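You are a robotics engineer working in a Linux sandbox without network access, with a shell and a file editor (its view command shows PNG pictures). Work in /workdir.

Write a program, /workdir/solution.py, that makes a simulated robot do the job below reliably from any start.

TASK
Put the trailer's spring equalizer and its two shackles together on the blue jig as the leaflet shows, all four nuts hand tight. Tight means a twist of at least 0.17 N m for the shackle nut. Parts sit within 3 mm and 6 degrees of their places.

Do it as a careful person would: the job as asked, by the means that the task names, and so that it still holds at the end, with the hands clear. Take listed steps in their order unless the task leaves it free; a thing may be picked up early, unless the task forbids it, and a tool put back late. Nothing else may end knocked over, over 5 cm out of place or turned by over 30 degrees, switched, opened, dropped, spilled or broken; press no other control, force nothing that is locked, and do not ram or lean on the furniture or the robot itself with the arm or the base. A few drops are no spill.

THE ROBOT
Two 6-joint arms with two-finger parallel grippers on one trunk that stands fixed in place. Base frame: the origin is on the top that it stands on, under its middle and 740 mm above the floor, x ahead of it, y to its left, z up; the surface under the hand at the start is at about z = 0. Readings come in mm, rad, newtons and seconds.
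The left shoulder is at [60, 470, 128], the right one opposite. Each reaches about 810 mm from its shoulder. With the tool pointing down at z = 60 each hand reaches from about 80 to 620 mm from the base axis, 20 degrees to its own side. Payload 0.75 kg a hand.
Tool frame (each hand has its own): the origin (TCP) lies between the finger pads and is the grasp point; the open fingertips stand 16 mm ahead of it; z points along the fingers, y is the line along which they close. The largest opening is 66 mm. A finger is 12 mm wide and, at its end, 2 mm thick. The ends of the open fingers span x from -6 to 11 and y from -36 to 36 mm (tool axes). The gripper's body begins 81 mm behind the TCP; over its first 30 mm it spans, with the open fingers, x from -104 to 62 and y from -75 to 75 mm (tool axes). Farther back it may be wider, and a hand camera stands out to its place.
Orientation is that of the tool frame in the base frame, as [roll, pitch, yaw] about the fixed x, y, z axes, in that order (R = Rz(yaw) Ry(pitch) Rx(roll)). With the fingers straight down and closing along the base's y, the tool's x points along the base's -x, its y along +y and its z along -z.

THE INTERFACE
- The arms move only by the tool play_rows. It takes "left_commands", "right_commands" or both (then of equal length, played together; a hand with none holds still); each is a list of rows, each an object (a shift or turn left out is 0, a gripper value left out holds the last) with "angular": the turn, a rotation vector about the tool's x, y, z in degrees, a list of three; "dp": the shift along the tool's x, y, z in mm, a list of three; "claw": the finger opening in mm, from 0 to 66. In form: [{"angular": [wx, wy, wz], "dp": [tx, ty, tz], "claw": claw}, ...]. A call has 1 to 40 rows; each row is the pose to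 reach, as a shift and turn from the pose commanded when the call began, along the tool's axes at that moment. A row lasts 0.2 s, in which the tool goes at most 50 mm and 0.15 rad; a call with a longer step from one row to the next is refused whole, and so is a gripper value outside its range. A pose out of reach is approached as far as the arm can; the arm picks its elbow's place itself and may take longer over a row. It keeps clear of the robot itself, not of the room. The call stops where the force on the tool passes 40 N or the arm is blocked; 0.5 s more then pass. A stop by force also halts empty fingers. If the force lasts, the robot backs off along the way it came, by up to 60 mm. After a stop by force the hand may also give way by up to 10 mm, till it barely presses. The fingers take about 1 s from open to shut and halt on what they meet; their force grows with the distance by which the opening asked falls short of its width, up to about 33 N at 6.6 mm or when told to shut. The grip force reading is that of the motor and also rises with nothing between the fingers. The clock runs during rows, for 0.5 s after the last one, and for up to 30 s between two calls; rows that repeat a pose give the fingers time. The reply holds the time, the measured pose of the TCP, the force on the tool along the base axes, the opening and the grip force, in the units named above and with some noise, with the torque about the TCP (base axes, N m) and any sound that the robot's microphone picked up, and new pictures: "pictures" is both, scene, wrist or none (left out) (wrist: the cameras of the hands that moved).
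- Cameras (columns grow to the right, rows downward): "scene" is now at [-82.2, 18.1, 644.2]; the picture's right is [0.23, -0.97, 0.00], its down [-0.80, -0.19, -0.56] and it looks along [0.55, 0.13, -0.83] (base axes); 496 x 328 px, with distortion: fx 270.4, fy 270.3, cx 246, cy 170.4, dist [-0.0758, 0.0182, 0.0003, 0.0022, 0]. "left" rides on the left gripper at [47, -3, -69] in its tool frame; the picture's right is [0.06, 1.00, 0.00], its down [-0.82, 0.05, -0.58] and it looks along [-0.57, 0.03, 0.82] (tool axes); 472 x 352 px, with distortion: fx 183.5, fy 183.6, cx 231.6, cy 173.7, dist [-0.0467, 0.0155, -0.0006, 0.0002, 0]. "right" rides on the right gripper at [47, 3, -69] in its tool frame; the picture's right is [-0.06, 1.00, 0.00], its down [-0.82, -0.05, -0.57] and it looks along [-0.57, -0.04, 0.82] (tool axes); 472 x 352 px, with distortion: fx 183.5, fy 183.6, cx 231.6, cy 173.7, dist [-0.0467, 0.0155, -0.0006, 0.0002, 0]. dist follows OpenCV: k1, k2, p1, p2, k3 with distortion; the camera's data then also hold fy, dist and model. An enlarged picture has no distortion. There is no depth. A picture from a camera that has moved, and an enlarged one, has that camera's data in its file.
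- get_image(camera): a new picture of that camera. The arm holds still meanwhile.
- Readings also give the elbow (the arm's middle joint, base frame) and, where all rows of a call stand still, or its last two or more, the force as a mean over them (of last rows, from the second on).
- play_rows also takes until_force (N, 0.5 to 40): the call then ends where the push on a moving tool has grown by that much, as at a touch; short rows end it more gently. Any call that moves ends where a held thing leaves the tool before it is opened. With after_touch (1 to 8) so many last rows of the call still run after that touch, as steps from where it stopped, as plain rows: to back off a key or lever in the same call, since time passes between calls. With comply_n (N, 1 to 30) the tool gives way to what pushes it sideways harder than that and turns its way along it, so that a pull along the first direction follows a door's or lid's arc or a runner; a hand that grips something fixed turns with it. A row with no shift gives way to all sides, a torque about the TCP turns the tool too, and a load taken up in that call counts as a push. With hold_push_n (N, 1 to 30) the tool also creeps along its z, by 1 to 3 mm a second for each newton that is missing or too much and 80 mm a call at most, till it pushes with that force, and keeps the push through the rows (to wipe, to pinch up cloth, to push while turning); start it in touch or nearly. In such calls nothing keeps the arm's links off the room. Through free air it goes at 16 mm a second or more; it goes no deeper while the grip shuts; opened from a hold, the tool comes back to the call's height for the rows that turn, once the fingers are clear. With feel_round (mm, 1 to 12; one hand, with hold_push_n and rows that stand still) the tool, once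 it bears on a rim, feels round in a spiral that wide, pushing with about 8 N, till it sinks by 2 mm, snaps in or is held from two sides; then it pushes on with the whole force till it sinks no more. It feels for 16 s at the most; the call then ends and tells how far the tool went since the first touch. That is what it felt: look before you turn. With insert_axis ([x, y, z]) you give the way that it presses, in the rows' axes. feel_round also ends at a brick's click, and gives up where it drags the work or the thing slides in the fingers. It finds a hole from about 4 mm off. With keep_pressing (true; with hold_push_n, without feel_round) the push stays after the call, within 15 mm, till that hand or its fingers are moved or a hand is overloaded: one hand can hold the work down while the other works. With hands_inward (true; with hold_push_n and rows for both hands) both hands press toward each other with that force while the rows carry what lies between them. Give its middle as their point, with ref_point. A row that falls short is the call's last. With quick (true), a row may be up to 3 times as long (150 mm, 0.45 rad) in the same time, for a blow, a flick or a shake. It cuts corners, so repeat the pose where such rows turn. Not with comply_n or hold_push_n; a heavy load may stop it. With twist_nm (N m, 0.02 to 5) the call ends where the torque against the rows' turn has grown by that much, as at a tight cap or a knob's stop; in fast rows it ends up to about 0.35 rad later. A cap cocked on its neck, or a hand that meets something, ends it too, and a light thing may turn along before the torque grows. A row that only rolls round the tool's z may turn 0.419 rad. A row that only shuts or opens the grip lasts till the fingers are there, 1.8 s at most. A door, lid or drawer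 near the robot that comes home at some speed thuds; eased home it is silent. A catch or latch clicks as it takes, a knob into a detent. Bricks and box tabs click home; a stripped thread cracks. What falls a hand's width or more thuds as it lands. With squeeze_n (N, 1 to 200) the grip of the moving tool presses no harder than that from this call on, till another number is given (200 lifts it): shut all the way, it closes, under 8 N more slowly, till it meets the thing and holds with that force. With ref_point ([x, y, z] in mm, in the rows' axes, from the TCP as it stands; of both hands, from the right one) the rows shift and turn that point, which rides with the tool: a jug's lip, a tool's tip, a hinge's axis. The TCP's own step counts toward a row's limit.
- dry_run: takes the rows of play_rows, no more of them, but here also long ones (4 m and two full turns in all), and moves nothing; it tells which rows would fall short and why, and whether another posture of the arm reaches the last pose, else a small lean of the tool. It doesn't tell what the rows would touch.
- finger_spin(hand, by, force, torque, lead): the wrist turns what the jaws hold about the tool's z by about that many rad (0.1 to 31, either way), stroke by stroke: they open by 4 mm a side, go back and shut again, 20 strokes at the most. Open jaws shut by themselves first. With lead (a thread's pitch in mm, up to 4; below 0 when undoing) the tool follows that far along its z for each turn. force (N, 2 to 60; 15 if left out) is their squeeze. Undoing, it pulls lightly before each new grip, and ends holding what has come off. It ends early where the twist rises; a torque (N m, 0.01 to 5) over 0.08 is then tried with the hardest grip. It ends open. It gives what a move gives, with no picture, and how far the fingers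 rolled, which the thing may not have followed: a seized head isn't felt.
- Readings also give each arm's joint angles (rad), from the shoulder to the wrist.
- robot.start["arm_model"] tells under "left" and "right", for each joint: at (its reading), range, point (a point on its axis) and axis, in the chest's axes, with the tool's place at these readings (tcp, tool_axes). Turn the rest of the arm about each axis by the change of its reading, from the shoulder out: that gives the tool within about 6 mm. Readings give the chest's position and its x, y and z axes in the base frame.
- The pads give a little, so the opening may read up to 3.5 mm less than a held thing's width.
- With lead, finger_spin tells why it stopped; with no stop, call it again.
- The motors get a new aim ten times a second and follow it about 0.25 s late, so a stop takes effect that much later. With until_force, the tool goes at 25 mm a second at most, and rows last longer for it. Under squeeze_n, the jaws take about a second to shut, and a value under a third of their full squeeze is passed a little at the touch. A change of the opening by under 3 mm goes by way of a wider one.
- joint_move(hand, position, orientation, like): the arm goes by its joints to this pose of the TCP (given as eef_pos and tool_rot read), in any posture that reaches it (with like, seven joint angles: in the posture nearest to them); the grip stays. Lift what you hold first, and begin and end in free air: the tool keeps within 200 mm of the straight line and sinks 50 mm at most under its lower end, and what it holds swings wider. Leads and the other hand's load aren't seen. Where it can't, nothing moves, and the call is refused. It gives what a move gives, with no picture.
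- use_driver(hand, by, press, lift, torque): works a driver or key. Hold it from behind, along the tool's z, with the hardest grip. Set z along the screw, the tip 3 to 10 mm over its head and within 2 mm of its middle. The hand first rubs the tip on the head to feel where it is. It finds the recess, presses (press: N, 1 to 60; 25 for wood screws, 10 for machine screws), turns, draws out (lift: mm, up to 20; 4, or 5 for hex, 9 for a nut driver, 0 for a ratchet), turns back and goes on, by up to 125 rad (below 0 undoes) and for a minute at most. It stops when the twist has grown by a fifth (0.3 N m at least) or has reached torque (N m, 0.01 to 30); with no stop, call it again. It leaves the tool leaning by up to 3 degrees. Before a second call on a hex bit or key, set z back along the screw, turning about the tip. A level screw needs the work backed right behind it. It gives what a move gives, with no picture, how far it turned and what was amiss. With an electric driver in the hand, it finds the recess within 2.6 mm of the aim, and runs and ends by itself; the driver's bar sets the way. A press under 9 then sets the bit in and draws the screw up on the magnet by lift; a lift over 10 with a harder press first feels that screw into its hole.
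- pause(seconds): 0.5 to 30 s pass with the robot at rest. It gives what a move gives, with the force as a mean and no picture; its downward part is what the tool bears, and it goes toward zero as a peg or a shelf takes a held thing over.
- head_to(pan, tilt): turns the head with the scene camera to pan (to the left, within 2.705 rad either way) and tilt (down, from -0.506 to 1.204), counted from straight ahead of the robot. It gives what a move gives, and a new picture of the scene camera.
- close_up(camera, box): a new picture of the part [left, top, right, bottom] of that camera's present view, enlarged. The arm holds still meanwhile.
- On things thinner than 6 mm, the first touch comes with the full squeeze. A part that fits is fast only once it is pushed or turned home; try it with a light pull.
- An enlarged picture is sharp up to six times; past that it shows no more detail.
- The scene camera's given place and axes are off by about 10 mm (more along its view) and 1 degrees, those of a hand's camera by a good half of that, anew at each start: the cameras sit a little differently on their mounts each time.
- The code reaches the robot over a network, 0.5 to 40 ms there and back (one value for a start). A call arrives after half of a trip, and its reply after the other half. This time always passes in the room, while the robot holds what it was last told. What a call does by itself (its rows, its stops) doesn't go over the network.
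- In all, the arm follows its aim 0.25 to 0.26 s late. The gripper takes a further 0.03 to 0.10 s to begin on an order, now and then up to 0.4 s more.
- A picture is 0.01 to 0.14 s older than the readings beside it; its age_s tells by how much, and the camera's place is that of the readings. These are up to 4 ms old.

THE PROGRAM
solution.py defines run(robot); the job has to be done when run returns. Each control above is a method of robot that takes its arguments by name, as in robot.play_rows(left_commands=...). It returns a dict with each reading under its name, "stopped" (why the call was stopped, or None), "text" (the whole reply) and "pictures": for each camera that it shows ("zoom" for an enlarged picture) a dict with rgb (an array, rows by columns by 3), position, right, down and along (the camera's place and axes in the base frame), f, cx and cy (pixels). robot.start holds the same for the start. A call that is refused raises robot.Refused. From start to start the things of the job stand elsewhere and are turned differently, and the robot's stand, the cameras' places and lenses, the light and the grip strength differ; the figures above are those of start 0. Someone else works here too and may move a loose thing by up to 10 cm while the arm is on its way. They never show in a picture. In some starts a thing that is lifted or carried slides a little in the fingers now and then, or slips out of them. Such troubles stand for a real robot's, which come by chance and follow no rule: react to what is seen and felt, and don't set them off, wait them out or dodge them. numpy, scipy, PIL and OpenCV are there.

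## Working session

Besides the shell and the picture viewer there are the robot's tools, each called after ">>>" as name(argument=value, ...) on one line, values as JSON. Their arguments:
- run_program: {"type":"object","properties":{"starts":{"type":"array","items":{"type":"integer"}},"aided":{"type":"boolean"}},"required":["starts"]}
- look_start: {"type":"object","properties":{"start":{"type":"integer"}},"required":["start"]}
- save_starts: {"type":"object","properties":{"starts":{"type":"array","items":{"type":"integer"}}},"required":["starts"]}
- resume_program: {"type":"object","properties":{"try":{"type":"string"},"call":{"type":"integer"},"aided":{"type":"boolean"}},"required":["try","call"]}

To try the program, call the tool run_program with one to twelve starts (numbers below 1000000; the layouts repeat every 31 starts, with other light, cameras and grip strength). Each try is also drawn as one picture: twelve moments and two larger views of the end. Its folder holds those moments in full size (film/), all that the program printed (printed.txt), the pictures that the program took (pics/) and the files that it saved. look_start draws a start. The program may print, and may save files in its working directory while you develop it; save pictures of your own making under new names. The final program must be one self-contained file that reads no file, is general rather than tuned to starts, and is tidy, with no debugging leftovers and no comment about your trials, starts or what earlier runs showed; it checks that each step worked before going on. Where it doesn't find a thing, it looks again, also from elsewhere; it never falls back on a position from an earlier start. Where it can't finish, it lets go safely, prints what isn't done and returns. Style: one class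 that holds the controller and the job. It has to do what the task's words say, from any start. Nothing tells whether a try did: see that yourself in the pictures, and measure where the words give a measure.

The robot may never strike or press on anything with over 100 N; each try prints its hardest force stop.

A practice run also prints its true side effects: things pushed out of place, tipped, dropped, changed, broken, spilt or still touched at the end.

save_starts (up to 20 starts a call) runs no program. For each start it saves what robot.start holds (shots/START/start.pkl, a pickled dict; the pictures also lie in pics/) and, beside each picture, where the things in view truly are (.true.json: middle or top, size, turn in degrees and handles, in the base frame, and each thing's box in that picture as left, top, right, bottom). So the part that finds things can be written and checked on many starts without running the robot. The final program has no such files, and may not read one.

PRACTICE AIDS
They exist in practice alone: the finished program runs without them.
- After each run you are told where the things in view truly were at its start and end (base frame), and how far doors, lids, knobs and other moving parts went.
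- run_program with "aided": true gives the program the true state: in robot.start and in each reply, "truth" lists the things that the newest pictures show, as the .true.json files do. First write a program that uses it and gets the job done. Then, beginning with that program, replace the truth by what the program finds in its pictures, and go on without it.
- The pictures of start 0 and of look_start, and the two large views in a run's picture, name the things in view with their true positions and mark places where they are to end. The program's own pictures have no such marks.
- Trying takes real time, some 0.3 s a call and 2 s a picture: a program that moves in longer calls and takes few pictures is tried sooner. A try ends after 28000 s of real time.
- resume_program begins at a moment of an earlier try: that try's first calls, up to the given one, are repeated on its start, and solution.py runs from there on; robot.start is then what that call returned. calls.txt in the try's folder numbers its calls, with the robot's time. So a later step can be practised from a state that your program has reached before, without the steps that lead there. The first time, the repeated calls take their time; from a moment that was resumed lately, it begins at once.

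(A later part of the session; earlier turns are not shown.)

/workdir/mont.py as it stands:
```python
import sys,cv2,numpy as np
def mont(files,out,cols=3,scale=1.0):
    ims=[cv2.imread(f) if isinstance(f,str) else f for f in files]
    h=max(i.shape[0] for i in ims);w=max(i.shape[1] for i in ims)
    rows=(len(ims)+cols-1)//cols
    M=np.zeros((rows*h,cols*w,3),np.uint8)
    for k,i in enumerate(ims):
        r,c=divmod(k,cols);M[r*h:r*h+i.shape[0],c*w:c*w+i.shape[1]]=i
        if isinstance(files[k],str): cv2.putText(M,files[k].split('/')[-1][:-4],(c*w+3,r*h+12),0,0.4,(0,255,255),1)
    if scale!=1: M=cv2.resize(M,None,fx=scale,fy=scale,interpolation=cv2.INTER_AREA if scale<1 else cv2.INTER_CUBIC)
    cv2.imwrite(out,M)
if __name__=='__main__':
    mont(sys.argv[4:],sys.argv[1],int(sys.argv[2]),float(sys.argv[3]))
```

View /workdir/pics/a.png

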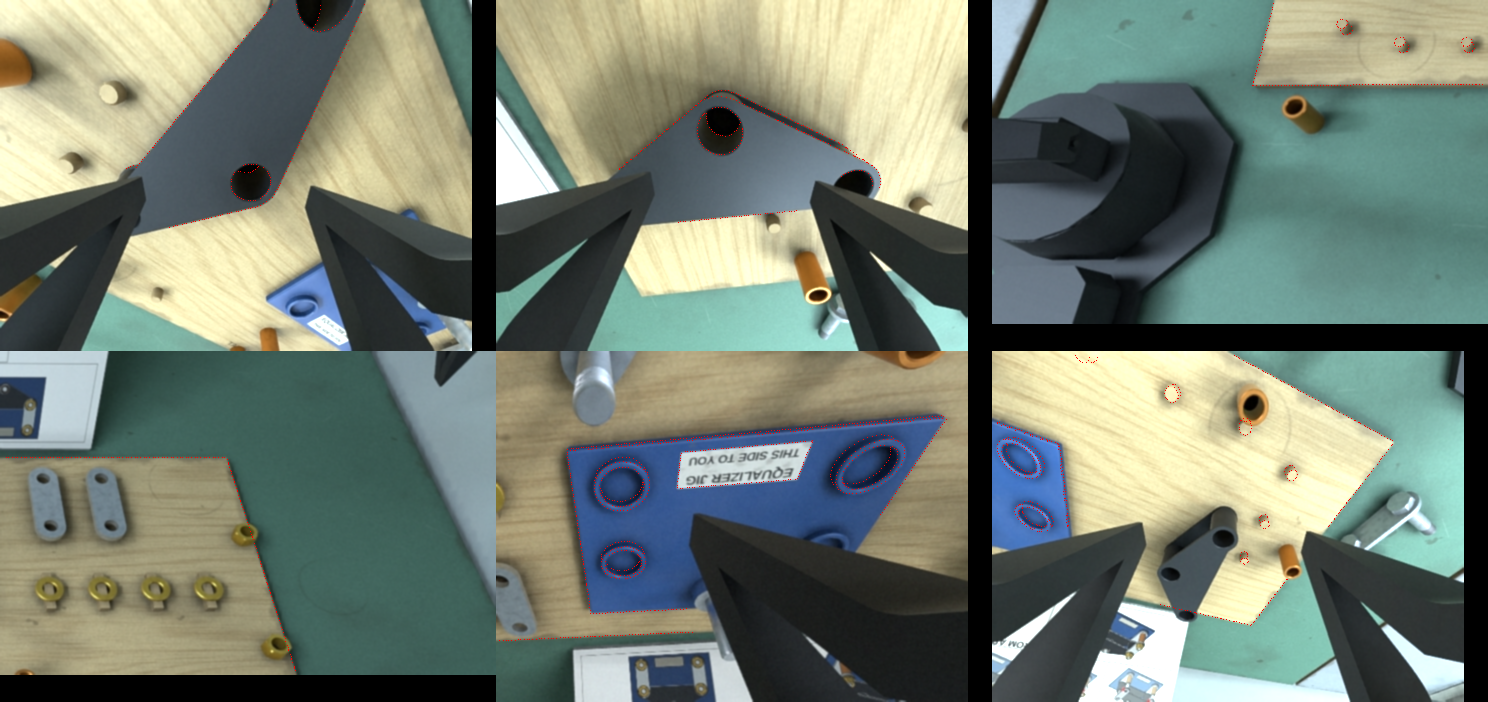

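```bash
cd /workdir; ls; wc -l src/*.py exp/*.py; cat py; cat dev.py
```

```text
all.py
dev.py
exp
mont.py
pics
py
runs
shots
solution.py
src
start0
   77 src/a_math.py
  113 src/b_shapes.py
  149 src/d_vision.py
   67 exp/base.py
   14 exp/ctl.py
    8 exp/ctl2.py
   12 exp/ctl3.py
    9 exp/jig1.py
   33 exp/jig2.py
   29 exp/kin1.py
   46 exp/parts.py
   37 exp/parts2.py
    5 exp/v1.py
    6 exp/v2.py
  605 total
#!/bin/bash
cd /workdir; OMP_NUM_THREADS=1 OPENBLAS_NUM_THREADS=1 PYTHONPATH=/workdir:/workdir/exp:$PYTHONPATH exec python3 "$@"
import glob,pickle,time,sys
_src=''.join(open(f).read() for f in sorted(glob.glob('/workdir/src/[a-y]_*.py')))
exec(compile(_src,'/workdir/all.py','exec')); open('/workdir/all.py','w').write(_src)
from mont import mont
np.set_printoptions(precision=2,suppress=True,linewidth=170)
def draw(view,items,scale=2,screens=None,gain=1.0):
    im=cv2.resize(np.clip(view.rgb[...,::-1]*gain,0,255).astype(np.uint8),None,fx=scale,fy=scale,interpolation=cv2.INTER_CUBIC)
    for k,(form,fr,*col) in enumerate(items):
        _,px,_=outline(view,form,fr,view.screens if screens is None else screens)
        for u,v in (px+0.5)*scale-0.5:
            im[int(round(v)),int(round(u))]=col[0] if col else (0,0,255)
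    return im
def shape_ba(make,par,obs,iters=5,reach=1.5,fixed=(),spread=(5,5,5,.05,.05,.05),verbose=True,psig=1.0):
    """obs: list of Record(views, frame); make(**par)->shape. Edge counts must not depend on par: nearest-sample matching is used."""
    from scipy.spatial import cKDTree
    names=[k for k in par if k not in fixed]
    for it in range(iters):
        S=make(**par); Ss=[make(**{**par,k:par[k]+0.01}) for k in names]
        D=[]
        for s2 in Ss:
            if len(s2.edges)==len(S.edges): D.append((s2.edges[:,:3]-S.edges[:,:3])/0.01)
            else:
                j=cKDTree(np.c_[s2.edges[:,:3],s2.edges[:,3:]*20]).query(np.c_[S.edges[:,:3],S.edges[:,3:]*20])[1]
                d=s2.edges[j,:3]-S.edges[:,:3]; d-=S.edges[:,3:6]*np.sum(d*S.edges[:,3:6],1)[:,None]; D.append(d/0.01)
        D=np.array(D); tree=cKDTree(S.edges[:,:3])
        H=np.eye(len(names))/psig**2; g=np.zeros(len(names)); sc=[]
        for o in obs:
            r=fit(o.views,[(S,np.eye(4))],o.frame,getattr(o,'spread',spread),reach,rounds=2,expected=getattr(o,'expected',None)); o.frame=r.frame; o.score=r.score; sc.append(r.score)
            A=np.zeros((6+len(names),)*2); b=np.zeros(6+len(names)); A[:6,:6]=np.diag(1/np.square(getattr(o,'spread',spread)))
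            if hasattr(o,'expected'): b[:6]=A[:6,:6]@gap(o.frame,o.expected)
            for v in o.views:
                P,px,n=outline(v,S,o.frame,v.screens)
                if len(P)<5: continue
                scale=v.f/((P-v.frame[:3,3])@v.frame[:3,2])
                sl=np.c_[n,-np.sum(n*(px-v.centre),1)/v.f]@v.frame[:3,:3].T*scale[:,None]
                idx=tree.query(apply(inv(o.frame),P))[1]
                J=np.c_[sl,np.cross(P-o.frame[:3,3],sl),np.einsum('kij,ij->ik',D[:,idx],sl@o.frame[:3,:3])]
                span=np.clip(reach*np.median(scale),2.5,30)
                off,w=edges_near(v,px,n,span); wd=np.maximum(span*0.35,np.maximum(.6,.12*scale))
                be=w*np.exp(-.5*(off/wd[:,None])**2); tot=be.sum(1)+1e-9; tr=tot/(tot+.25)/(3*wd)**2
                A+=J.T@(J*tr[:,None]); b+=J.T@(tr*(be*off).sum(1)/tot)
            K=A[6:,:6]@inv(A[:6,:6]); H+=A[6:,6:]-K@A[:6,6:]; g+=b[6:]-K@b[:6]
        d=np.linalg.solve(H,g)*1.3
        for k,x in zip(names,d): par[k]+=x
    if verbose: print('score %.2f'%np.mean(sc),{k:(round(float(par[k]),2),round(float(s),2)) for k,s in zip(names,np.sqrt(np.diag(inv(H))))})
    return par
```

```bash
cd /workdir; cat src/a_math.py src/b_shapes.py src/d_vision.py
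```

```text
from types import SimpleNamespace as Record

import cv2
import numpy as np
from numpy.linalg import inv, norm
from scipy.spatial import ConvexHull
from scipy.spatial.transform import Rotation

cv2.setNumThreads(1)
X, Y, Z = np.eye(3)
DEG = np.pi / 180


# ---------------------------------------------------------------- rigid motions

def turn(vector):
    """Rotation matrix of a rotation vector."""
    return cv2.Rodrigues(np.asarray(vector, float))[0]


def turn_vector(rotation):
    return Rotation.from_matrix(rotation[:3, :3]).as_rotvec()


def pose(rotation=None, place=None):
    result = np.eye(4)
    if rotation is not None:
        result[:3, :3] = rotation[:3, :3]
    if place is not None:
        result[:3, 3] = place
    return result


def apply(frame, points):
    return np.asarray(points, float) @ frame[:3, :3].T + frame[:3, 3]


def shifted(frame, shift):
    return pose(frame, frame[:3, 3] + shift)


def nudged(frame, step):
    """The frame shifted by step[:3] and turned about its own origin by step[3:] (outer axes)."""
    return pose(turn(step[3:]) @ frame[:3, :3], frame[:3, 3] + step[:3])


def gap(frame, goal):
    """The step that nudges frame to goal."""
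    return np.r_[goal[:3, 3] - frame[:3, 3], turn_vector(goal[:3, :3] @ frame[:3, :3].T)]


def unit(vector):
    vector = np.asarray(vector, float)
    return vector / (norm(vector, axis=-1, keepdims=True) + 1e-12)


def angle_between(a, b):
    return np.arctan2(norm(np.cross(a, b)), np.dot(a, b))


def align(a, b):
    """The least rotation that takes direction a to direction b."""
    return turn(unit(np.cross(a, b)) * angle_between(a, b))


def wrap(angle, period=2 * np.pi):
    return (angle + period / 2) % period - period / 2


def heading(vector):
    return np.arctan2(vector[1], vector[0])


def circle(count, start=0.0):
    angles = start + np.arange(count) * 2 * np.pi / count
    return np.c_[np.cos(angles), np.sin(angles)]


# ---------------------------------------------------------------- shapes

def edge_samples(start, end, normal_a, normal_b, spacing=1.5):
    """Points along straight edges, as rows of: place, direction, the normals of both faces."""
    start, end, normal_a, normal_b = (np.reshape(a, (-1, 3)) for a in (start, end, normal_a, normal_b))
    counts = np.maximum(1, np.round(norm(end - start, axis=1) / spacing)).astype(int)
    edge = np.repeat(np.arange(len(start)), counts)
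    share = (np.arange(len(edge)) - (np.cumsum(counts) - counts)[edge] + 0.5) / counts[edge]
    along = (end - start)[edge]
    return np.c_[start[edge] + along * share[:, None], unit(along), normal_a[edge], normal_b[edge]]


def wall_edges(core, profile, rounded, facing, spacing):
    """Edges of a wall that keeps the distances of profile [(distance, z), ...] from a convex polygon."""
    if len(core) == 1:
        offsets = circle(48)
        anchors = np.repeat(core, 48, axis=0)
    else:
        sides = unit(np.roll(core, -1, axis=0) - core) @ [[0, -1], [1, 0]]
        anchors, offsets = [], []
        for corner, before, after in zip(core, np.roll(sides, 1, axis=0), sides):
            sweep = (heading(after) - heading(before)) % (2 * np.pi)
            angles = heading(before) + np.linspace(0, sweep, 2 + int(sweep / 0.14))
            fan = np.c_[np.cos(angles), np.sin(angles)] if rounded else [(before + after) / (1 + before @ after)]
            offsets.extend(fan)
            anchors.extend([corner] * len(fan))
        anchors, offsets = np.array(anchors), np.array(offsets)
    grid = np.array([np.c_[anchors + r * offsets, np.full(len(anchors), z)] for r, z in profile])
    beside = np.roll(grid, -1, axis=1)
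    faces = facing * unit(np.cross(beside[:-1] - grid[:-1], grid[1:] - grid[:-1]))
    cap = np.broadcast_to(Z, grid[:1].shape)
    capped = np.concatenate([-cap, faces, cap])
    return np.r_[edge_samples(grid, beside, capped[:-1], capped[1:], spacing),
                 edge_samples(grid[:-1], grid[1:], np.roll(faces, 1, axis=1), faces, spacing)]


def solid(core, profile, holes=(), rounded=True, spacing=1.5):
    """A convex polygon (or a line or a point), widened by a profile along z, with round holes (x, y, r)."""
    core, profile = np.array(core, float), np.array(profile, float)
    low, high = profile[0, 1], profile[-1, 1]
    edges = [wall_edges(core, profile, rounded, 1, spacing)]
    edges += [wall_edges(np.array([[x, y]]), [(r, low), (r, high)], True, -1, spacing) for x, y, r in holes]
    reach = profile[:, 0].max()
    return Record(core=core, profile=profile, holes=holes, edges=np.concatenate(edges), planes=None,
                  low=np.r_[core.min(0) - reach, low], high=np.r_[core.max(0) + reach, high])


def rod(x, y, radius, low, high, bore=None):
    return solid([(x, y)], [(radius, low), (radius, high)], [(x, y, bore)] if bore else ())


def block(x0, x1, y0, y1, low, high, spacing=1.5):
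    return solid([(x0, y0), (x1, y0), (x1, y1), (x0, y1)], [(0, low), (0, high)], rounded=False, spacing=spacing)


def hull(corners):
    """A convex solid that only hides things and has no edges to be matched."""
    corners = np.array(corners, float)
    return Record(planes=np.unique(ConvexHull(corners).equations.round(6), axis=0), edges=np.zeros((0, 12)),
                  low=corners.min(0), high=corners.max(0))


def shape(*solids):
    edges = np.concatenate([s.edges for s in solids])
    low, high = np.min([s.low for s in solids], 0), np.max([s.high for s in solids], 0)
    return Record(solids=solids, edges=edges, creased=np.sum(edges[:, 6:9] * edges[:, 9:], 1) < 0.8,
                  low=low, high=high, middle=(low + high) / 2, radius=norm(high - low) / 2)


def solid_distance(body, points):
    """About the distance of points from a solid; below zero inside it."""
    if body.planes is not None:
        return (points @ body.planes[:, :3].T + body.planes[:, 3]).max(-1)
    x, y, z = np.moveaxis(points, -1, 0)
    flat, inside = np.inf, len(body.core) > 2
    for (ax, ay), (dx, dy) in zip(body.core, np.roll(body.core, -1, axis=0) - body.core):
        share = np.clip(((x - ax) * dx + (y - ay) * dy) / (dx * dx + dy * dy + 1e-9), 0, 1)
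        flat = np.minimum(flat, np.hypot(x - ax - share * dx, y - ay - share * dy))
        inside = inside & ((x - ax) * dy < (y - ay) * dx)
    flat = np.where(inside, -flat, flat) - np.interp(z, body.profile[:, 1], body.profile[:, 0])
    for hx, hy, radius in body.holes:
        flat = np.maximum(flat, radius - np.hypot(x - hx, y - hy))
    return np.maximum(flat, np.maximum(body.low[2] - z, z - body.high[2]))


def shape_distance(form, points):
    return np.min([solid_distance(s, points) for s in form.solids], axis=0)


def hidden(form, eye, points, margin):
    """Which points the shape, grown by margin, hides from the eye (all in the shape's frame)."""
    result = np.zeros(len(points), bool)
    rays = eye - points + 1e-9
    near = np.flatnonzero(norm(np.cross(form.middle - points, unit(rays)), axis=1) < form.radius + margin)
    for body in form.solids if len(near) else ():
        a, b = ((bound - points[near]) / rays[near] for bound in (body.low - margin, body.high + margin))
        enter, leave = np.maximum(np.minimum(a, b).max(1), 0), np.minimum(np.maximum(a, b).min(1), 1)
        crossing = enter < leave
        if not crossing.any():
            continue
        index, enter, leave = near[crossing], enter[crossing], leave[crossing]
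        if body.planes is not None:
            rate = rays[index] @ body.planes[:, :3].T + 1e-12
            cut = (margin - body.planes[:, 3] - points[index] @ body.planes[:, :3].T) / rate
            result[index] |= (np.where(rate < 0, cut, enter[:, None]).max(1).clip(0)
                              < np.where(rate > 0, cut, leave[:, None]).min(1).clip(max=1))
        else:
            shares = enter[:, None] + (leave - enter)[:, None] * np.linspace(0.002, 0.998, 10)
            probes = points[index, None] + rays[index, None] * shares[..., None]
            result[index] |= solid_distance(body, probes).min(1) < margin
    return result


# ---------------------------------------------------------------- matching shapes to pictures

def make_view(picture):
    """An enlarged picture with its camera and its colour gradients."""
    rgb = np.asarray(picture["rgb"], np.float32)
    smooth = cv2.GaussianBlur(rgb, (0, 0), 0.8)
    gx, gy = (cv2.Sobel(smooth, cv2.CV_32F, dx, 1 - dx, scale=1 / 8) for dx in (1, 0))
    grain = np.percentile(norm(gx[::3, ::3], axis=2), 30)
    faint = 2.0 * grain + 0.025 * cv2.GaussianBlur(rgb.mean(2), (0, 0), 3) + 0.3
    frame = pose(Rotation.from_matrix(np.array([picture[k] for k in ("right", "down", "along")]).T).as_matrix(),
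                 picture["position"])
    return Record(rgb=smooth, gx=gx, gy=gy, faint=faint.astype(np.float32), frame=frame, f=picture["f"],
                  centre=np.array([picture["cx"], picture["cy"]]) - PIXEL_ORIGIN,
                  size=np.array(rgb.shape[1::-1]), screens=[])


PIXEL_ORIGIN = 0.5


def project(view, points):
    local = (points - view.frame[:3, 3]) @ view.frame[:3, :3]
    return view.centre + view.f * local[..., :2] / np.maximum(local[..., 2:], 1.0)


def sight(view, pixels):
    """Unit rays through pixels."""
    flat = (np.asarray(pixels, float) - view.centre) / view.f
    return unit(flat @ view.frame[:3, :2].T + view.frame[:3, 2])


def on_level(view, pixels, height):
    rays = sight(view, pixels)
    return view.frame[:3, 3] + rays * (height - view.frame[2, 3]) / rays[..., 2:]


def sample(image, pixels):
    """Values of an image at a table (rows, columns, 2) of places."""
    return cv2.remap(image, pixels.astype(np.float32), None, cv2.INTER_LINEAR)


def outline(view, form, frame, screens=(), spacing=3.0):
    """The edge points of a shape that show in a view: places, pixels and normals in the picture."""
    eye = apply(inv(frame), view.frame[:3, 3])
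    towards = eye - form.edges[:, :3]
    front_a, front_b = (np.einsum("ij,ij->i", towards, form.edges[:, k:k + 3]) > 0 for k in (6, 9))
    edges = form.edges[(front_a != front_b) | (front_a & form.creased)]
    points = apply(frame, edges[:, :3])
    pixels = project(view, points)
    normals = unit(project(view, points + 0.1 * edges[:, 3:6] @ frame[:3, :3].T) - pixels) @ [[0, 1], [-1, 0]]
    keep = np.flatnonzero(((pixels > 3) & (pixels < view.size - 4)).all(1))
    cells = (pixels[keep] / spacing).astype(int)
    keep = keep[np.unique(cells[:, 0] * 4096 + cells[:, 1], return_index=True)[1]]
    keep = keep[~hidden(form, eye, edges[keep, :3], -0.12)]
    for other, other_frame, margin in screens:
        back = inv(other_frame)
        keep = keep[~hidden(other, apply(back, view.frame[:3, 3]), apply(back, points[keep]), margin)]
    return points[keep], pixels[keep], normals[keep]


def edge_strength(view, pixels, normals):
    """Colour gradient across the normals (n, 2) at pixels (n, m, 2), and how sure an edge that is (0 to 1)."""
    normals = normals.astype(np.float32)
    across = sample(view.gx, pixels) * normals[:, :1, None] + sample(view.gy, pixels) * normals[:, 1:, None]
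    power = np.einsum("ijk,ijk->ij", across, across)
    return np.sqrt(power), power / (power + sample(view.faint, pixels) ** 2 + 1e-6)


def edges_near(view, pixels, normals, reach, count=4):
    """The clearest edges along each normal: their distances in pixels and their weights."""
    steps = np.arange(-np.ceil(reach) - 1, np.ceil(reach) + 1.1)
    strength, sure = edge_strength(view, pixels[:, None] + normals[:, None] * steps[:, None], normals)
    before, here, after = strength[:, :-2], strength[:, 1:-1], strength[:, 2:]
    weight = np.where((here > before) & (here >= after), sure[:, 1:-1], 0)
    weight *= np.sqrt(here / (here.max(1, keepdims=True) + 1e-6))
    offset = steps[1:-1] + np.clip(0.5 * (after - before) / np.maximum(2 * here - before - after, 1e-6), -0.5, 0.5)
    best = np.argsort(-weight, axis=1)[:, :count]
    return np.take_along_axis(offset, best, 1), np.take_along_axis(weight, best, 1)


def direction_maps(view):
    """Two images: how sure an edge each pixel is, times the cosine and sine of twice its direction."""
    if not hasattr(view, "directions"):
        xx, yy, xy = (np.einsum("ijk,ijk->ij", a, b) for a, b in
                      ((view.gx, view.gx), (view.gy, view.gy), (view.gx, view.gy)))
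        view.directions = np.dstack([xx - yy, 2 * xy]) / (xx + yy + 2 * view.faint ** 2)[..., None]
    return view.directions


def slide(view, form, frame, reach, screens=(), blur=1.0):
    """Shift a shape across the view by up to reach (mm) to where it fits best: the frame and its score."""
    points, pixels, normals = outline(view, form, frame, screens)
    if len(points) < 12:
        return frame, 0.0
    depth = 1 / np.mean(1 / ((points - view.frame[:3, 3]) @ view.frame[:3, 2]))
    span = int(min(reach * view.f / depth, 90)) + 1
    cells = np.round(pixels).astype(int)
    low, high = cells.min(0), cells.max(0) + 1
    stencil = np.zeros((*(high - low)[::-1], 2), np.float32)
    stencil[cells[:, 1] - low[1], cells[:, 0] - low[0]] = np.c_[2 * normals[:, 0] ** 2 - 1, 2 * normals.prod(1)]
    padded = cv2.copyMakeBorder(direction_maps(view), span, span, span, span, cv2.BORDER_CONSTANT)
    scores = cv2.matchTemplate(padded[low[1]:high[1] + 2 * span, low[0]:high[0] + 2 * span], stencil, cv2.TM_CCORR)
    _, score, _, where = cv2.minMaxLoc(cv2.GaussianBlur(scores, (0, 0), blur))
    return shifted(frame, view.frame[:3, :2] @ (np.array(where) - span) * depth / view.f), score / len(points)


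def fit(views, members, frame, spread, reach=2.0, expected=None, rounds=3):
    """Fit a rigid group of shapes, members = [(shape, its frame in the group)], to the edges in the views.

    The group is expected at a frame, within spread (six deviations, or their covariance). Edges are sought
    up to reach (mm) from the outline. The result holds the frame, what the pictures tell about it
    (information), the number of outline points in view and the share of them that lie on an edge.
    """
    expected = frame if expected is None else expected
    prior = inv(spread) if np.ndim(spread) == 2 else np.diag(1 / np.square(spread))
    result = Record(frame=frame, information=np.zeros((6, 6)), count=0, score=0.0)
    for _ in range(rounds):
        found = []
        for view in views:
            for index, (form, local) in enumerate(members):
                others = [(f, frame @ l, 0.3) for k, (f, l) in enumerate(members) if k != index]
                points, pixels, normals = outline(view, form, frame @ local, view.screens + others)
                if len(points) == 0:
                    continue
                scale = view.f / ((points - view.frame[:3, 3]) @ view.frame[:3, 2])
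                slope = np.c_[normals, -np.sum(normals * (pixels - view.centre), 1) / view.f]
                slope = slope @ view.frame[:3, :3].T * scale[:, None]
                span = np.clip(reach * np.median(scale), 2.5, 30)
                found.append((np.c_[slope, np.cross(points - frame[:3, 3], slope)],
                              *edges_near(view, pixels, normals, span), np.full(len(points), span),
                              np.maximum(0.6, 0.12 * scale)))
        if not found:
            break
        slope, offset, weight, span, sharp = (np.concatenate(column) for column in zip(*found))
        pull, step = gap(frame, expected), np.zeros(6)
        for shrink in np.geomspace(0.5, 0.15, 8):
            width = np.maximum(span * shrink, sharp)
            miss = offset - (slope @ step)[:, None]
            belief = weight * np.exp(-0.5 * (miss / width[:, None]) ** 2)
            total = belief.sum(1) + 1e-9
            trust = total / (total + 0.25) / (3 * width) ** 2
            information = slope.T @ (slope * trust[:, None])
            step = np.linalg.solve(information + prior,
                                   slope.T @ (trust * (belief * offset).sum(1) / total) + prior @ pull)
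        frame, reach = nudged(frame, step), reach * 0.45
        on_edge = (weight * np.exp(-0.5 * (miss / (1.7 * sharp[:, None])) ** 2)).max(1)
        result = Record(frame=frame, information=information, count=len(slope), score=float(on_edge.mean()))
    return result
```

```bash
cd /workdir; cat exp/base.py; cat exp/jig2.py; cat exp/parts.py; cat exp/parts2.py
```

```text
import time, pickle, os
import numpy as np, cv2
from scipy.spatial.transform import Rotation as Rot
def T_(R=None,p=None):
    T=np.eye(4)
    if R is not None: T[:3,:3]=R
    if p is not None: T[:3,3]=p
    return T
def rv(v): return Rot.from_rotvec(v).as_matrix()
def lg(R): return Rot.from_matrix(R).as_rotvec()
inv=np.linalg.inv
DOWN=np.diag([-1.,1,-1])
def down(p,yaw=0,tilt=0):
    return T_(rv([0,0,np.radians(yaw)])@rv([0,-np.radians(tilt),0])@DOWN,p)
class B:
    def __init__(s,robot):
        s.r=robot; s.last=robot.start; s.log=[]
        s.cmd={h:s.read(h) for h in('left','right')}
        s.t0=time.time()
        s.rec('start',robot.start)
    def read(s,h): return T_(Rot.from_euler('xyz',s.last[h+'_tool_rot']).as_matrix(),s.last[h+'_eef_pos'])
    def rec(s,tag,r):
        if 'left_eef_pos' in r: s.last=r
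        s.log.append(dict(tag=tag,r=r,last={k:v for k,v in s.last.items() if k!='pictures'},cmd={h:T.copy() for h,T in s.cmd.items()},wall=time.time()-s.t0)); return r
    def rows(s,h,Ts,claw=None):
        out=[]
        for T in Ts:
            D=inv(s.cmd[h])@T
            row=dict(dp=D[:3,3].tolist(),angular=np.degrees(lg(D[:3,:3])).tolist())
            if claw is not None: row['claw']=claw
            out.append(row)
        return out
    def path(s,h,T,n):
        A=s.cmd[h]; w=lg(A[:3,:3].T@T[:3,:3])
        return [T_(A[:3,:3]@rv(w*k/n),A[:3,3]+(T[:3,3]-A[:3,3])*k/n) for k in range(1,n+1)]
    def move(s,tag='move',step=30,hold=0,claw=None,kw={},**goal):
        n=1
        for h,T in goal.items():
            D=inv(s.cmd[h])@T
            n=max(n,int(np.ceil(max(np.linalg.norm(D[:3,3])/step,np.linalg.norm(lg(D[:3,:3]))/0.13))))
        a={h+'_commands':s.rows(h,s.path(h,T,n)+[T]*hold,claw) for h,T in goal.items()}
        r=s.r.play_rows(**a,**kw)
        s.cmd.update(goal)
        if r['stopped']: print('STOP',tag,r['stopped'])
        return s.rec(tag,r)
    def zoom(s,cam,box,tag='zoom'):
        return s.rec(tag+':'+cam,s.r.close_up(camera=cam,box=[int(round(b)) for b in box]))
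    def img(s,cam,tag='img'): return s.rec(tag+':'+cam,s.r.get_image(camera=cam))
    def save(s): pickle.dump(s.log,open('log.pkl','wb'))
def Rx(a): return rv([a,0,0])
def Ry(a): return rv([0,a,0])
def Rz(a): return rv([0,0,a])
RT=np.array([[0,0,1.],[0,1,0],[-1,0,0]])
SH={'left':np.array([60,470,128.2]),'right':np.array([60,-470,128.2])}
SG={'left':np.array([-1,1,1,-1,1,-1.]),'right':np.ones(6)}
def getq(r,h): return np.array(r[h+'_joint angles'])[[0,1,3,4,5,6]]*SG[h]
def frames(h,q):
    T0=T_(Rz(q[0]),SH[h]); T1=T0@T_(Ry(q[1])); T2=T1@T_(Ry(q[2]-np.pi/2),[59.55,0,300]); T3=T2@T_(Rx(q[3]),[300,0,0]); T4=T3@T_(Ry(q[4])); T5=T4@T_(Rx(q[5]))
    return [T0,T1,T2,T3,T4,T5,T5@T_(RT,[199.8,0,0])]
def fk(h,q): return frames(h,q)[-1]
def ik(h,T):
    w=T[:3,3]-199.8*T[:3,2]-SH[h]; q0=np.arctan2(w[1],w[0]); r=np.hypot(w[0],w[1]); d=np.hypot(r,w[2]); a=np.hypot(59.55,300); b=300
    if d>a+b: return None
    al=np.arccos((a*a+d*d-b*b)/(2*a*d)); be=np.arccos((a*a+b*b-d*d)/(2*a*b)); o=np.arctan2(59.55,300)
    q1=np.arctan2(r,w[2])-al-o; q2=np.pi-be+o
    M=(Rz(q0)@Ry(q1+q2-np.pi/2)).T@T[:3,:3]@RT.T
    return np.array([q0,q1,q2,np.arctan2(M[1,0],-M[2,0]),np.arccos(np.clip(M[0,0],-1,1)),np.arctan2(M[0,1],M[0,2])])
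from dev import *
import base
def mk(hx=80,hy=105,t=8,ch=0.6,xf=11,xn=-55,ro=17.2,ri=13.4,rh=5,xp=51,cr=15,chh=15,pr=7,ph=66,pc=1.2,l0=-73,l1=-47.5,ly=37.5,ry=73):
    z=17
    return shape(solid([(-hx,-hy),(hx,-hy),(hx,hy),(-hx,hy)],[(0,z-t),(0,z-ch),(-ch,z)],rounded=False),*[rod(x,y,ro,z,z+rh,ri) for x in(xf,xn) for y in(-ry,ry)],
      rod(xp,0,cr,z,z+chh),solid([(xp,0)],[(pr,z+chh),(pr,z+ph-pc),(pr-pc,z+ph)]),block(l0,l1,-ly,ly,z,z+.05))
def fing(s): return shape(hull([(x,s*y,16) for x in(-6,6) for y in(0,2)]+[(x,s*y,-55) for x in(-20,20) for y in(0,35)]))
F={s:fing(s) for s in(-1,1)}
if __name__=='__main__':
  S=mk(); obs=[]
  for st in (2,5,11):
    L=pickle.load(open(f'runs/005_start{st}/log.pkl','rb'))
    for l in L:
        if l['tag'] in('jig:right','jig:left'):
            h=l['tag'][4:]; v=make_view(l['r']['pictures']['zoom']); r=l['last']
            T=pose(Rotation.from_euler('xyz',r[h+'_tool_rot']).as_matrix(),r[h+'_eef_pos'])
            v.screens=[(F[s],T@pose(None,[0,s*33,0]),5) for s in F]
            best=None; t0=time.time()
            for dz in (0,-8,8):
              for yaw in (0,-.04,.04):
                fr,sc=slide(v,S,pose(turn(Z*yaw),[355,-35,dz]),25,v.screens,blur=2.5)
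                res=fit([v],[(S,np.eye(4))],fr,(15,15,15,.08,.08,.08),9,rounds=5)
                if best is None or res.score>best.score: best=res
              if best.score>0.55: break
            obs.append(Record(views=[v],frame=best.frame,score=best.score,h=h,st=st,r=r,T=T,cmd=l['cmd'][h]))
    print(st,np.array([o.score for o in obs if o.st==st]),time.time()-t0)
  import inspect
  par={k:float(p.default) for k,p in inspect.signature(mk).parameters.items()}
  good=[o for o in obs if o.score>0.4]
  par=shape_ba(mk,par,good,4,1.5,fixed=('ry',)); par=shape_ba(mk,par,good,4,1.0,fixed=('ry',))
  S=mk(**par)
  mont([draw(o.views[0],[(S,o.frame)],scale=1.5) for o in good[3::len(good)//4][:4]],'pics/a.png',2)
  pickle.dump([Record(frame=o.frame,cam=o.views[0].frame,score=o.score,h=o.h,st=o.st,r=o.r,T=o.T,cmd=o.cmd) for o in good],open('exp/jigobs.pkl','wb'))
from dev import *
import inspect
from jig2 import F
L=pickle.load(open('runs/009_start0/log.pkl','rb'))
def views(t):
    out=[]
    for l in L:
        if l['tag'].split(':')[0]==t:
            h=l['tag'].split(':')[1]; v=make_view(l['r']['pictures']['zoom']); r=l['last']
            T=pose(Rotation.from_euler('xyz',r[h+'_tool_rot']).as_matrix(),r[h+'_eef_pos']); v.T=T; v.h=h; v.w=r[h+'_width']
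            v.screens=[(F[s],T@pose(None,[0,s*v.w/2,0]),6) for s in F]; out.append(v)
    return out
def link(hh=9,pt=15,pr=16,br=7,top=83,ch=1,hr=12.4,th=66):
    return shape(solid([(-33,0),(33,0)],[(pr,hh),(pr,pt)]),*[s for x in(-33,33) for s in (rod(x,0,hr,0,hh),rod(x,0,br,pt,th),solid([(x,0)],[(br,th),(br,top-ch),(br-ch,top)]))])
def bush(r=11,h=22,b=7.8,c=0.7): return shape(solid([(0,0)],[(r-c,-h),(r,c-h),(r,h-c),(r-c,h)],[(0,0,b)]))
def strap(r=16,h=3,b=7.8): return shape(solid([(-33,0),(33,0)],[(r,-h),(r,h)],[(x,0,b) for x in(-33,33)]))
def washer(r=14.5,h=1.5,b=7.8): return shape(rod(0,0,r,-h,h,b))
def nut(R=12.7,h=6,hc=5,r=10.8,b=7.4): return shape(solid(circle(6)*R,[(0,-hc),(0,hc)],[(0,0,b)],rounded=False,spacing=1),rod(0,0,r,-h,h,b))
def eq(r=16,h=22,t=4,b=11.8,ax=40):
    H=[(0,73),(0,-73),(ax,0)]; ho=[(x,y,b) for x,y in H]
    return shape(solid(H,[(r,h-t),(r,h)],ho),solid(H,[(r,-h),(r,t-h)],ho),*[rod(x,y,r,t-h,h-t,b) for x,y in H])
def P(p,yaw,roll=0): return pose(turn(Z*yaw*DEG)@turn(X*roll*DEG),p)
def run(mk,sets,fixed,reach=1.2):
    S=mk(); obs=[]
    for t,inits in sets:
        for v in views(t):
            best=None
            for T in inits:
                for dz in(-5,0,5):
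                    fr,sc=slide(v,S,shifted(T,Z*dz),20,v.screens,blur=2.5)
                    r=fit([v],[(S,np.eye(4))],fr,(10,10,10,.08,.08,.1),4,rounds=5)
                    if best is None or r.score>best.score: best=r
            obs.append(Record(views=[v],frame=best.frame,score=best.score))
    print(mk.__name__,np.array([o.score for o in obs]))
    obs=[o for o in obs if o.score>0.75*max(o.score for o in obs)]
    par={k:float(p.default) for k,p in inspect.signature(mk).parameters.items()}
    par=shape_ba(mk,par,obs,5,reach,fixed=fixed,verbose=False); par=shape_ba(mk,par,obs,5,reach/2,fixed=fixed)
    S=mk(**par); return [draw(o.views[0],[(S,o.frame)],scale=1,gain=1.4) for o in (obs[0],obs[-1])]
if __name__=='__main__':
  ims=run(link,[('link',[P((252,-49,9),-38)]),('link2',[P((293,493,12),-12,s*98)@pose(None,[0,0,-41.5]) for s in(-1,1)])],())
  ims+=run(bush,[('bush',[P((231,272,31),0)])],('r',))
  ims+=run(strap,[('strap',[P((460,-225,22),0)])],())
  ims+=run(washer,[('washer',[P((350,-260,18.5),0)])],('r',))
  ims+=run(nut,[('nut',[P((417,-292,15),26)]),('nut2',[P((195,-351,11),-98,90),P((195,-351,11),-8,90)])],('R',))
  ims+=run(eq,[('eq',[P((418,268,31),178+s)@pose(None,[-20,0,0]) for s in(90,-90)])],())
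  mont(ims,'pics/a.png',3)
from parts import *
def eq(r=16,h=22,t=3,b=11.7,ax=40,back=12,side=16):
    H=[(0,73),(0,-73),(ax,0)]; ho=[(x,y,b) for x,y in H]; n=unit([73,40])*side
    core=[(-back,73),(-back,-73),(n[0],-73-n[1]),(ax+n[0],-n[1]),(ax+n[0],n[1]),(n[0],73+n[1])]
    S=shape(solid(core,[(0,h-t),(0,h)],ho,rounded=False),solid(core,[(0,-h),(0,t-h)],ho,rounded=False),*[rod(x,y,r,-h,h,b) for x,y in H])
    for s in S.solids[:2]: s.edges=s.edges[np.min([np.hypot(s.edges[:,0]-x,s.edges[:,1]-y) for x,y in H],0)>16]
    for s in S.solids[2:]:
        e=s.edges; pl=Record(**{**vars(S.solids[0]),'holes':()}); d=solid_distance(pl,np.c_[e[:,:2],np.full(len(e),h-t/2)])
        s.edges=e[~((d<-0.1)&(np.abs(e[:,2])>h-.01)&(np.hypot(*(e[:,:2]-s.core[0]).T)>14))]
    return shape(*S.solids)
ims=run(eq,[('eq',[P((418,268,31),178+s)@pose(None,[-20,0,0]) for s in(90,-90)])],())
def board(z=19,x0=-195,x1=133,y0=-400,y1=400,pr=6,ph=10,px=-15,py=320,qx=-155,qy=260,qy2=195,qy3=130,dx=60):
    hx,hy=79.6,104.5
    return shape(solid([(-hx,-hy),(hx,-hy),(hx,hy),(-hx,hy)],[(0,z-3),(0,z)],rounded=False),*[rod(x,y,17.17,z,z+6.1,13.85) for x in(10,-56) for y in(-73,73)],
      rod(50.1,0,15.1,z,z+15.2),solid([(50.1,0)],[(6.95,z+15.2),(6.95,z+66.3),(6,z+67.3)]),block(-72.96,-48.67,-37.19,37.19,z,z+.05),
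      block(x0,x1,y0,y1,8.5,9),*[rod(x,y,pr,9,9+ph) for x,y in((px,py),(px-dx,py),(px-2*dx,py),(qx,qy),(qx,qy2),(qx,qy3))])
S=board(); obs=[]
for d,J in (('004_start1',(355,-35)),('004_start5',(355,-35)),('004_start7',(405,15)),('004_start8',(355,-35)),('009_start0',(405,15))):
    V=[make_view(l['r']['pictures']['zoom']) for l in pickle.load(open(f'runs/{d}/log.pkl','rb')) if l['tag']=='tile:scene']
    fr,sc=slide(V[1],S,P((*J,0),0),35,blur=2); r=fit(V,[(S,np.eye(4))],fr,(15,15,15,.03,.03,.03),12,rounds=6); obs.append(Record(views=V,frame=r.frame,score=r.score)); print(r.score,gap(P((*J,0),0),r.frame)*[1,1,1,57,57,57])
for v in views('jig')+views('pegs'):
    best=None
    for yaw in(-2,0,2):
        fr,sc=slide(v,S,P((405,15,0),yaw),25,v.screens,blur=2.5); r=fit([v],[(S,np.eye(4))],fr,(15,15,15,.08,.08,.08),12,rounds=6)
        if best is None or r.score>best.score: best=r
    obs.append(Record(views=[v],frame=best.frame,score=best.score))
print(np.array([o.score for o in obs])); obs=[o for o in obs if o.score>.4]
par={k:float(p.default) for k,p in inspect.signature(board).parameters.items()}
par=shape_ba(board,par,obs,6,5);par=shape_ba(board,par,obs,6,1.5)
S=board(**par); ims+=[draw(o.views[k],[(S,o.frame)],scale=1,gain=1.4) for o,k in ((obs[0],3),(obs[0],2),(obs[6],0),(obs[-2],0))]
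mont(ims,'pics/a.png',3)
for nm,mk,Ps in(('strap',strap,[(55,-175,22),(55,-240,22)]),('washer',washer,[(-55,-165,18.5),(-55,-330,18.5)])):
  for p in Ps:
    e=[]
    for o in obs[:5]:
        v=o.views[2]; fr,_=slide(v,mk(),o.frame@P(p,0),8); r=fit([v],[(mk(),np.eye(4))],fr,(5,5,.01,.001,.001,.05),3,expected=o.frame@P(p,0)); e.append((inv(o.frame)@r.frame)[:3,3])
    print(nm,np.mean(e,0),np.std(e,0))
```

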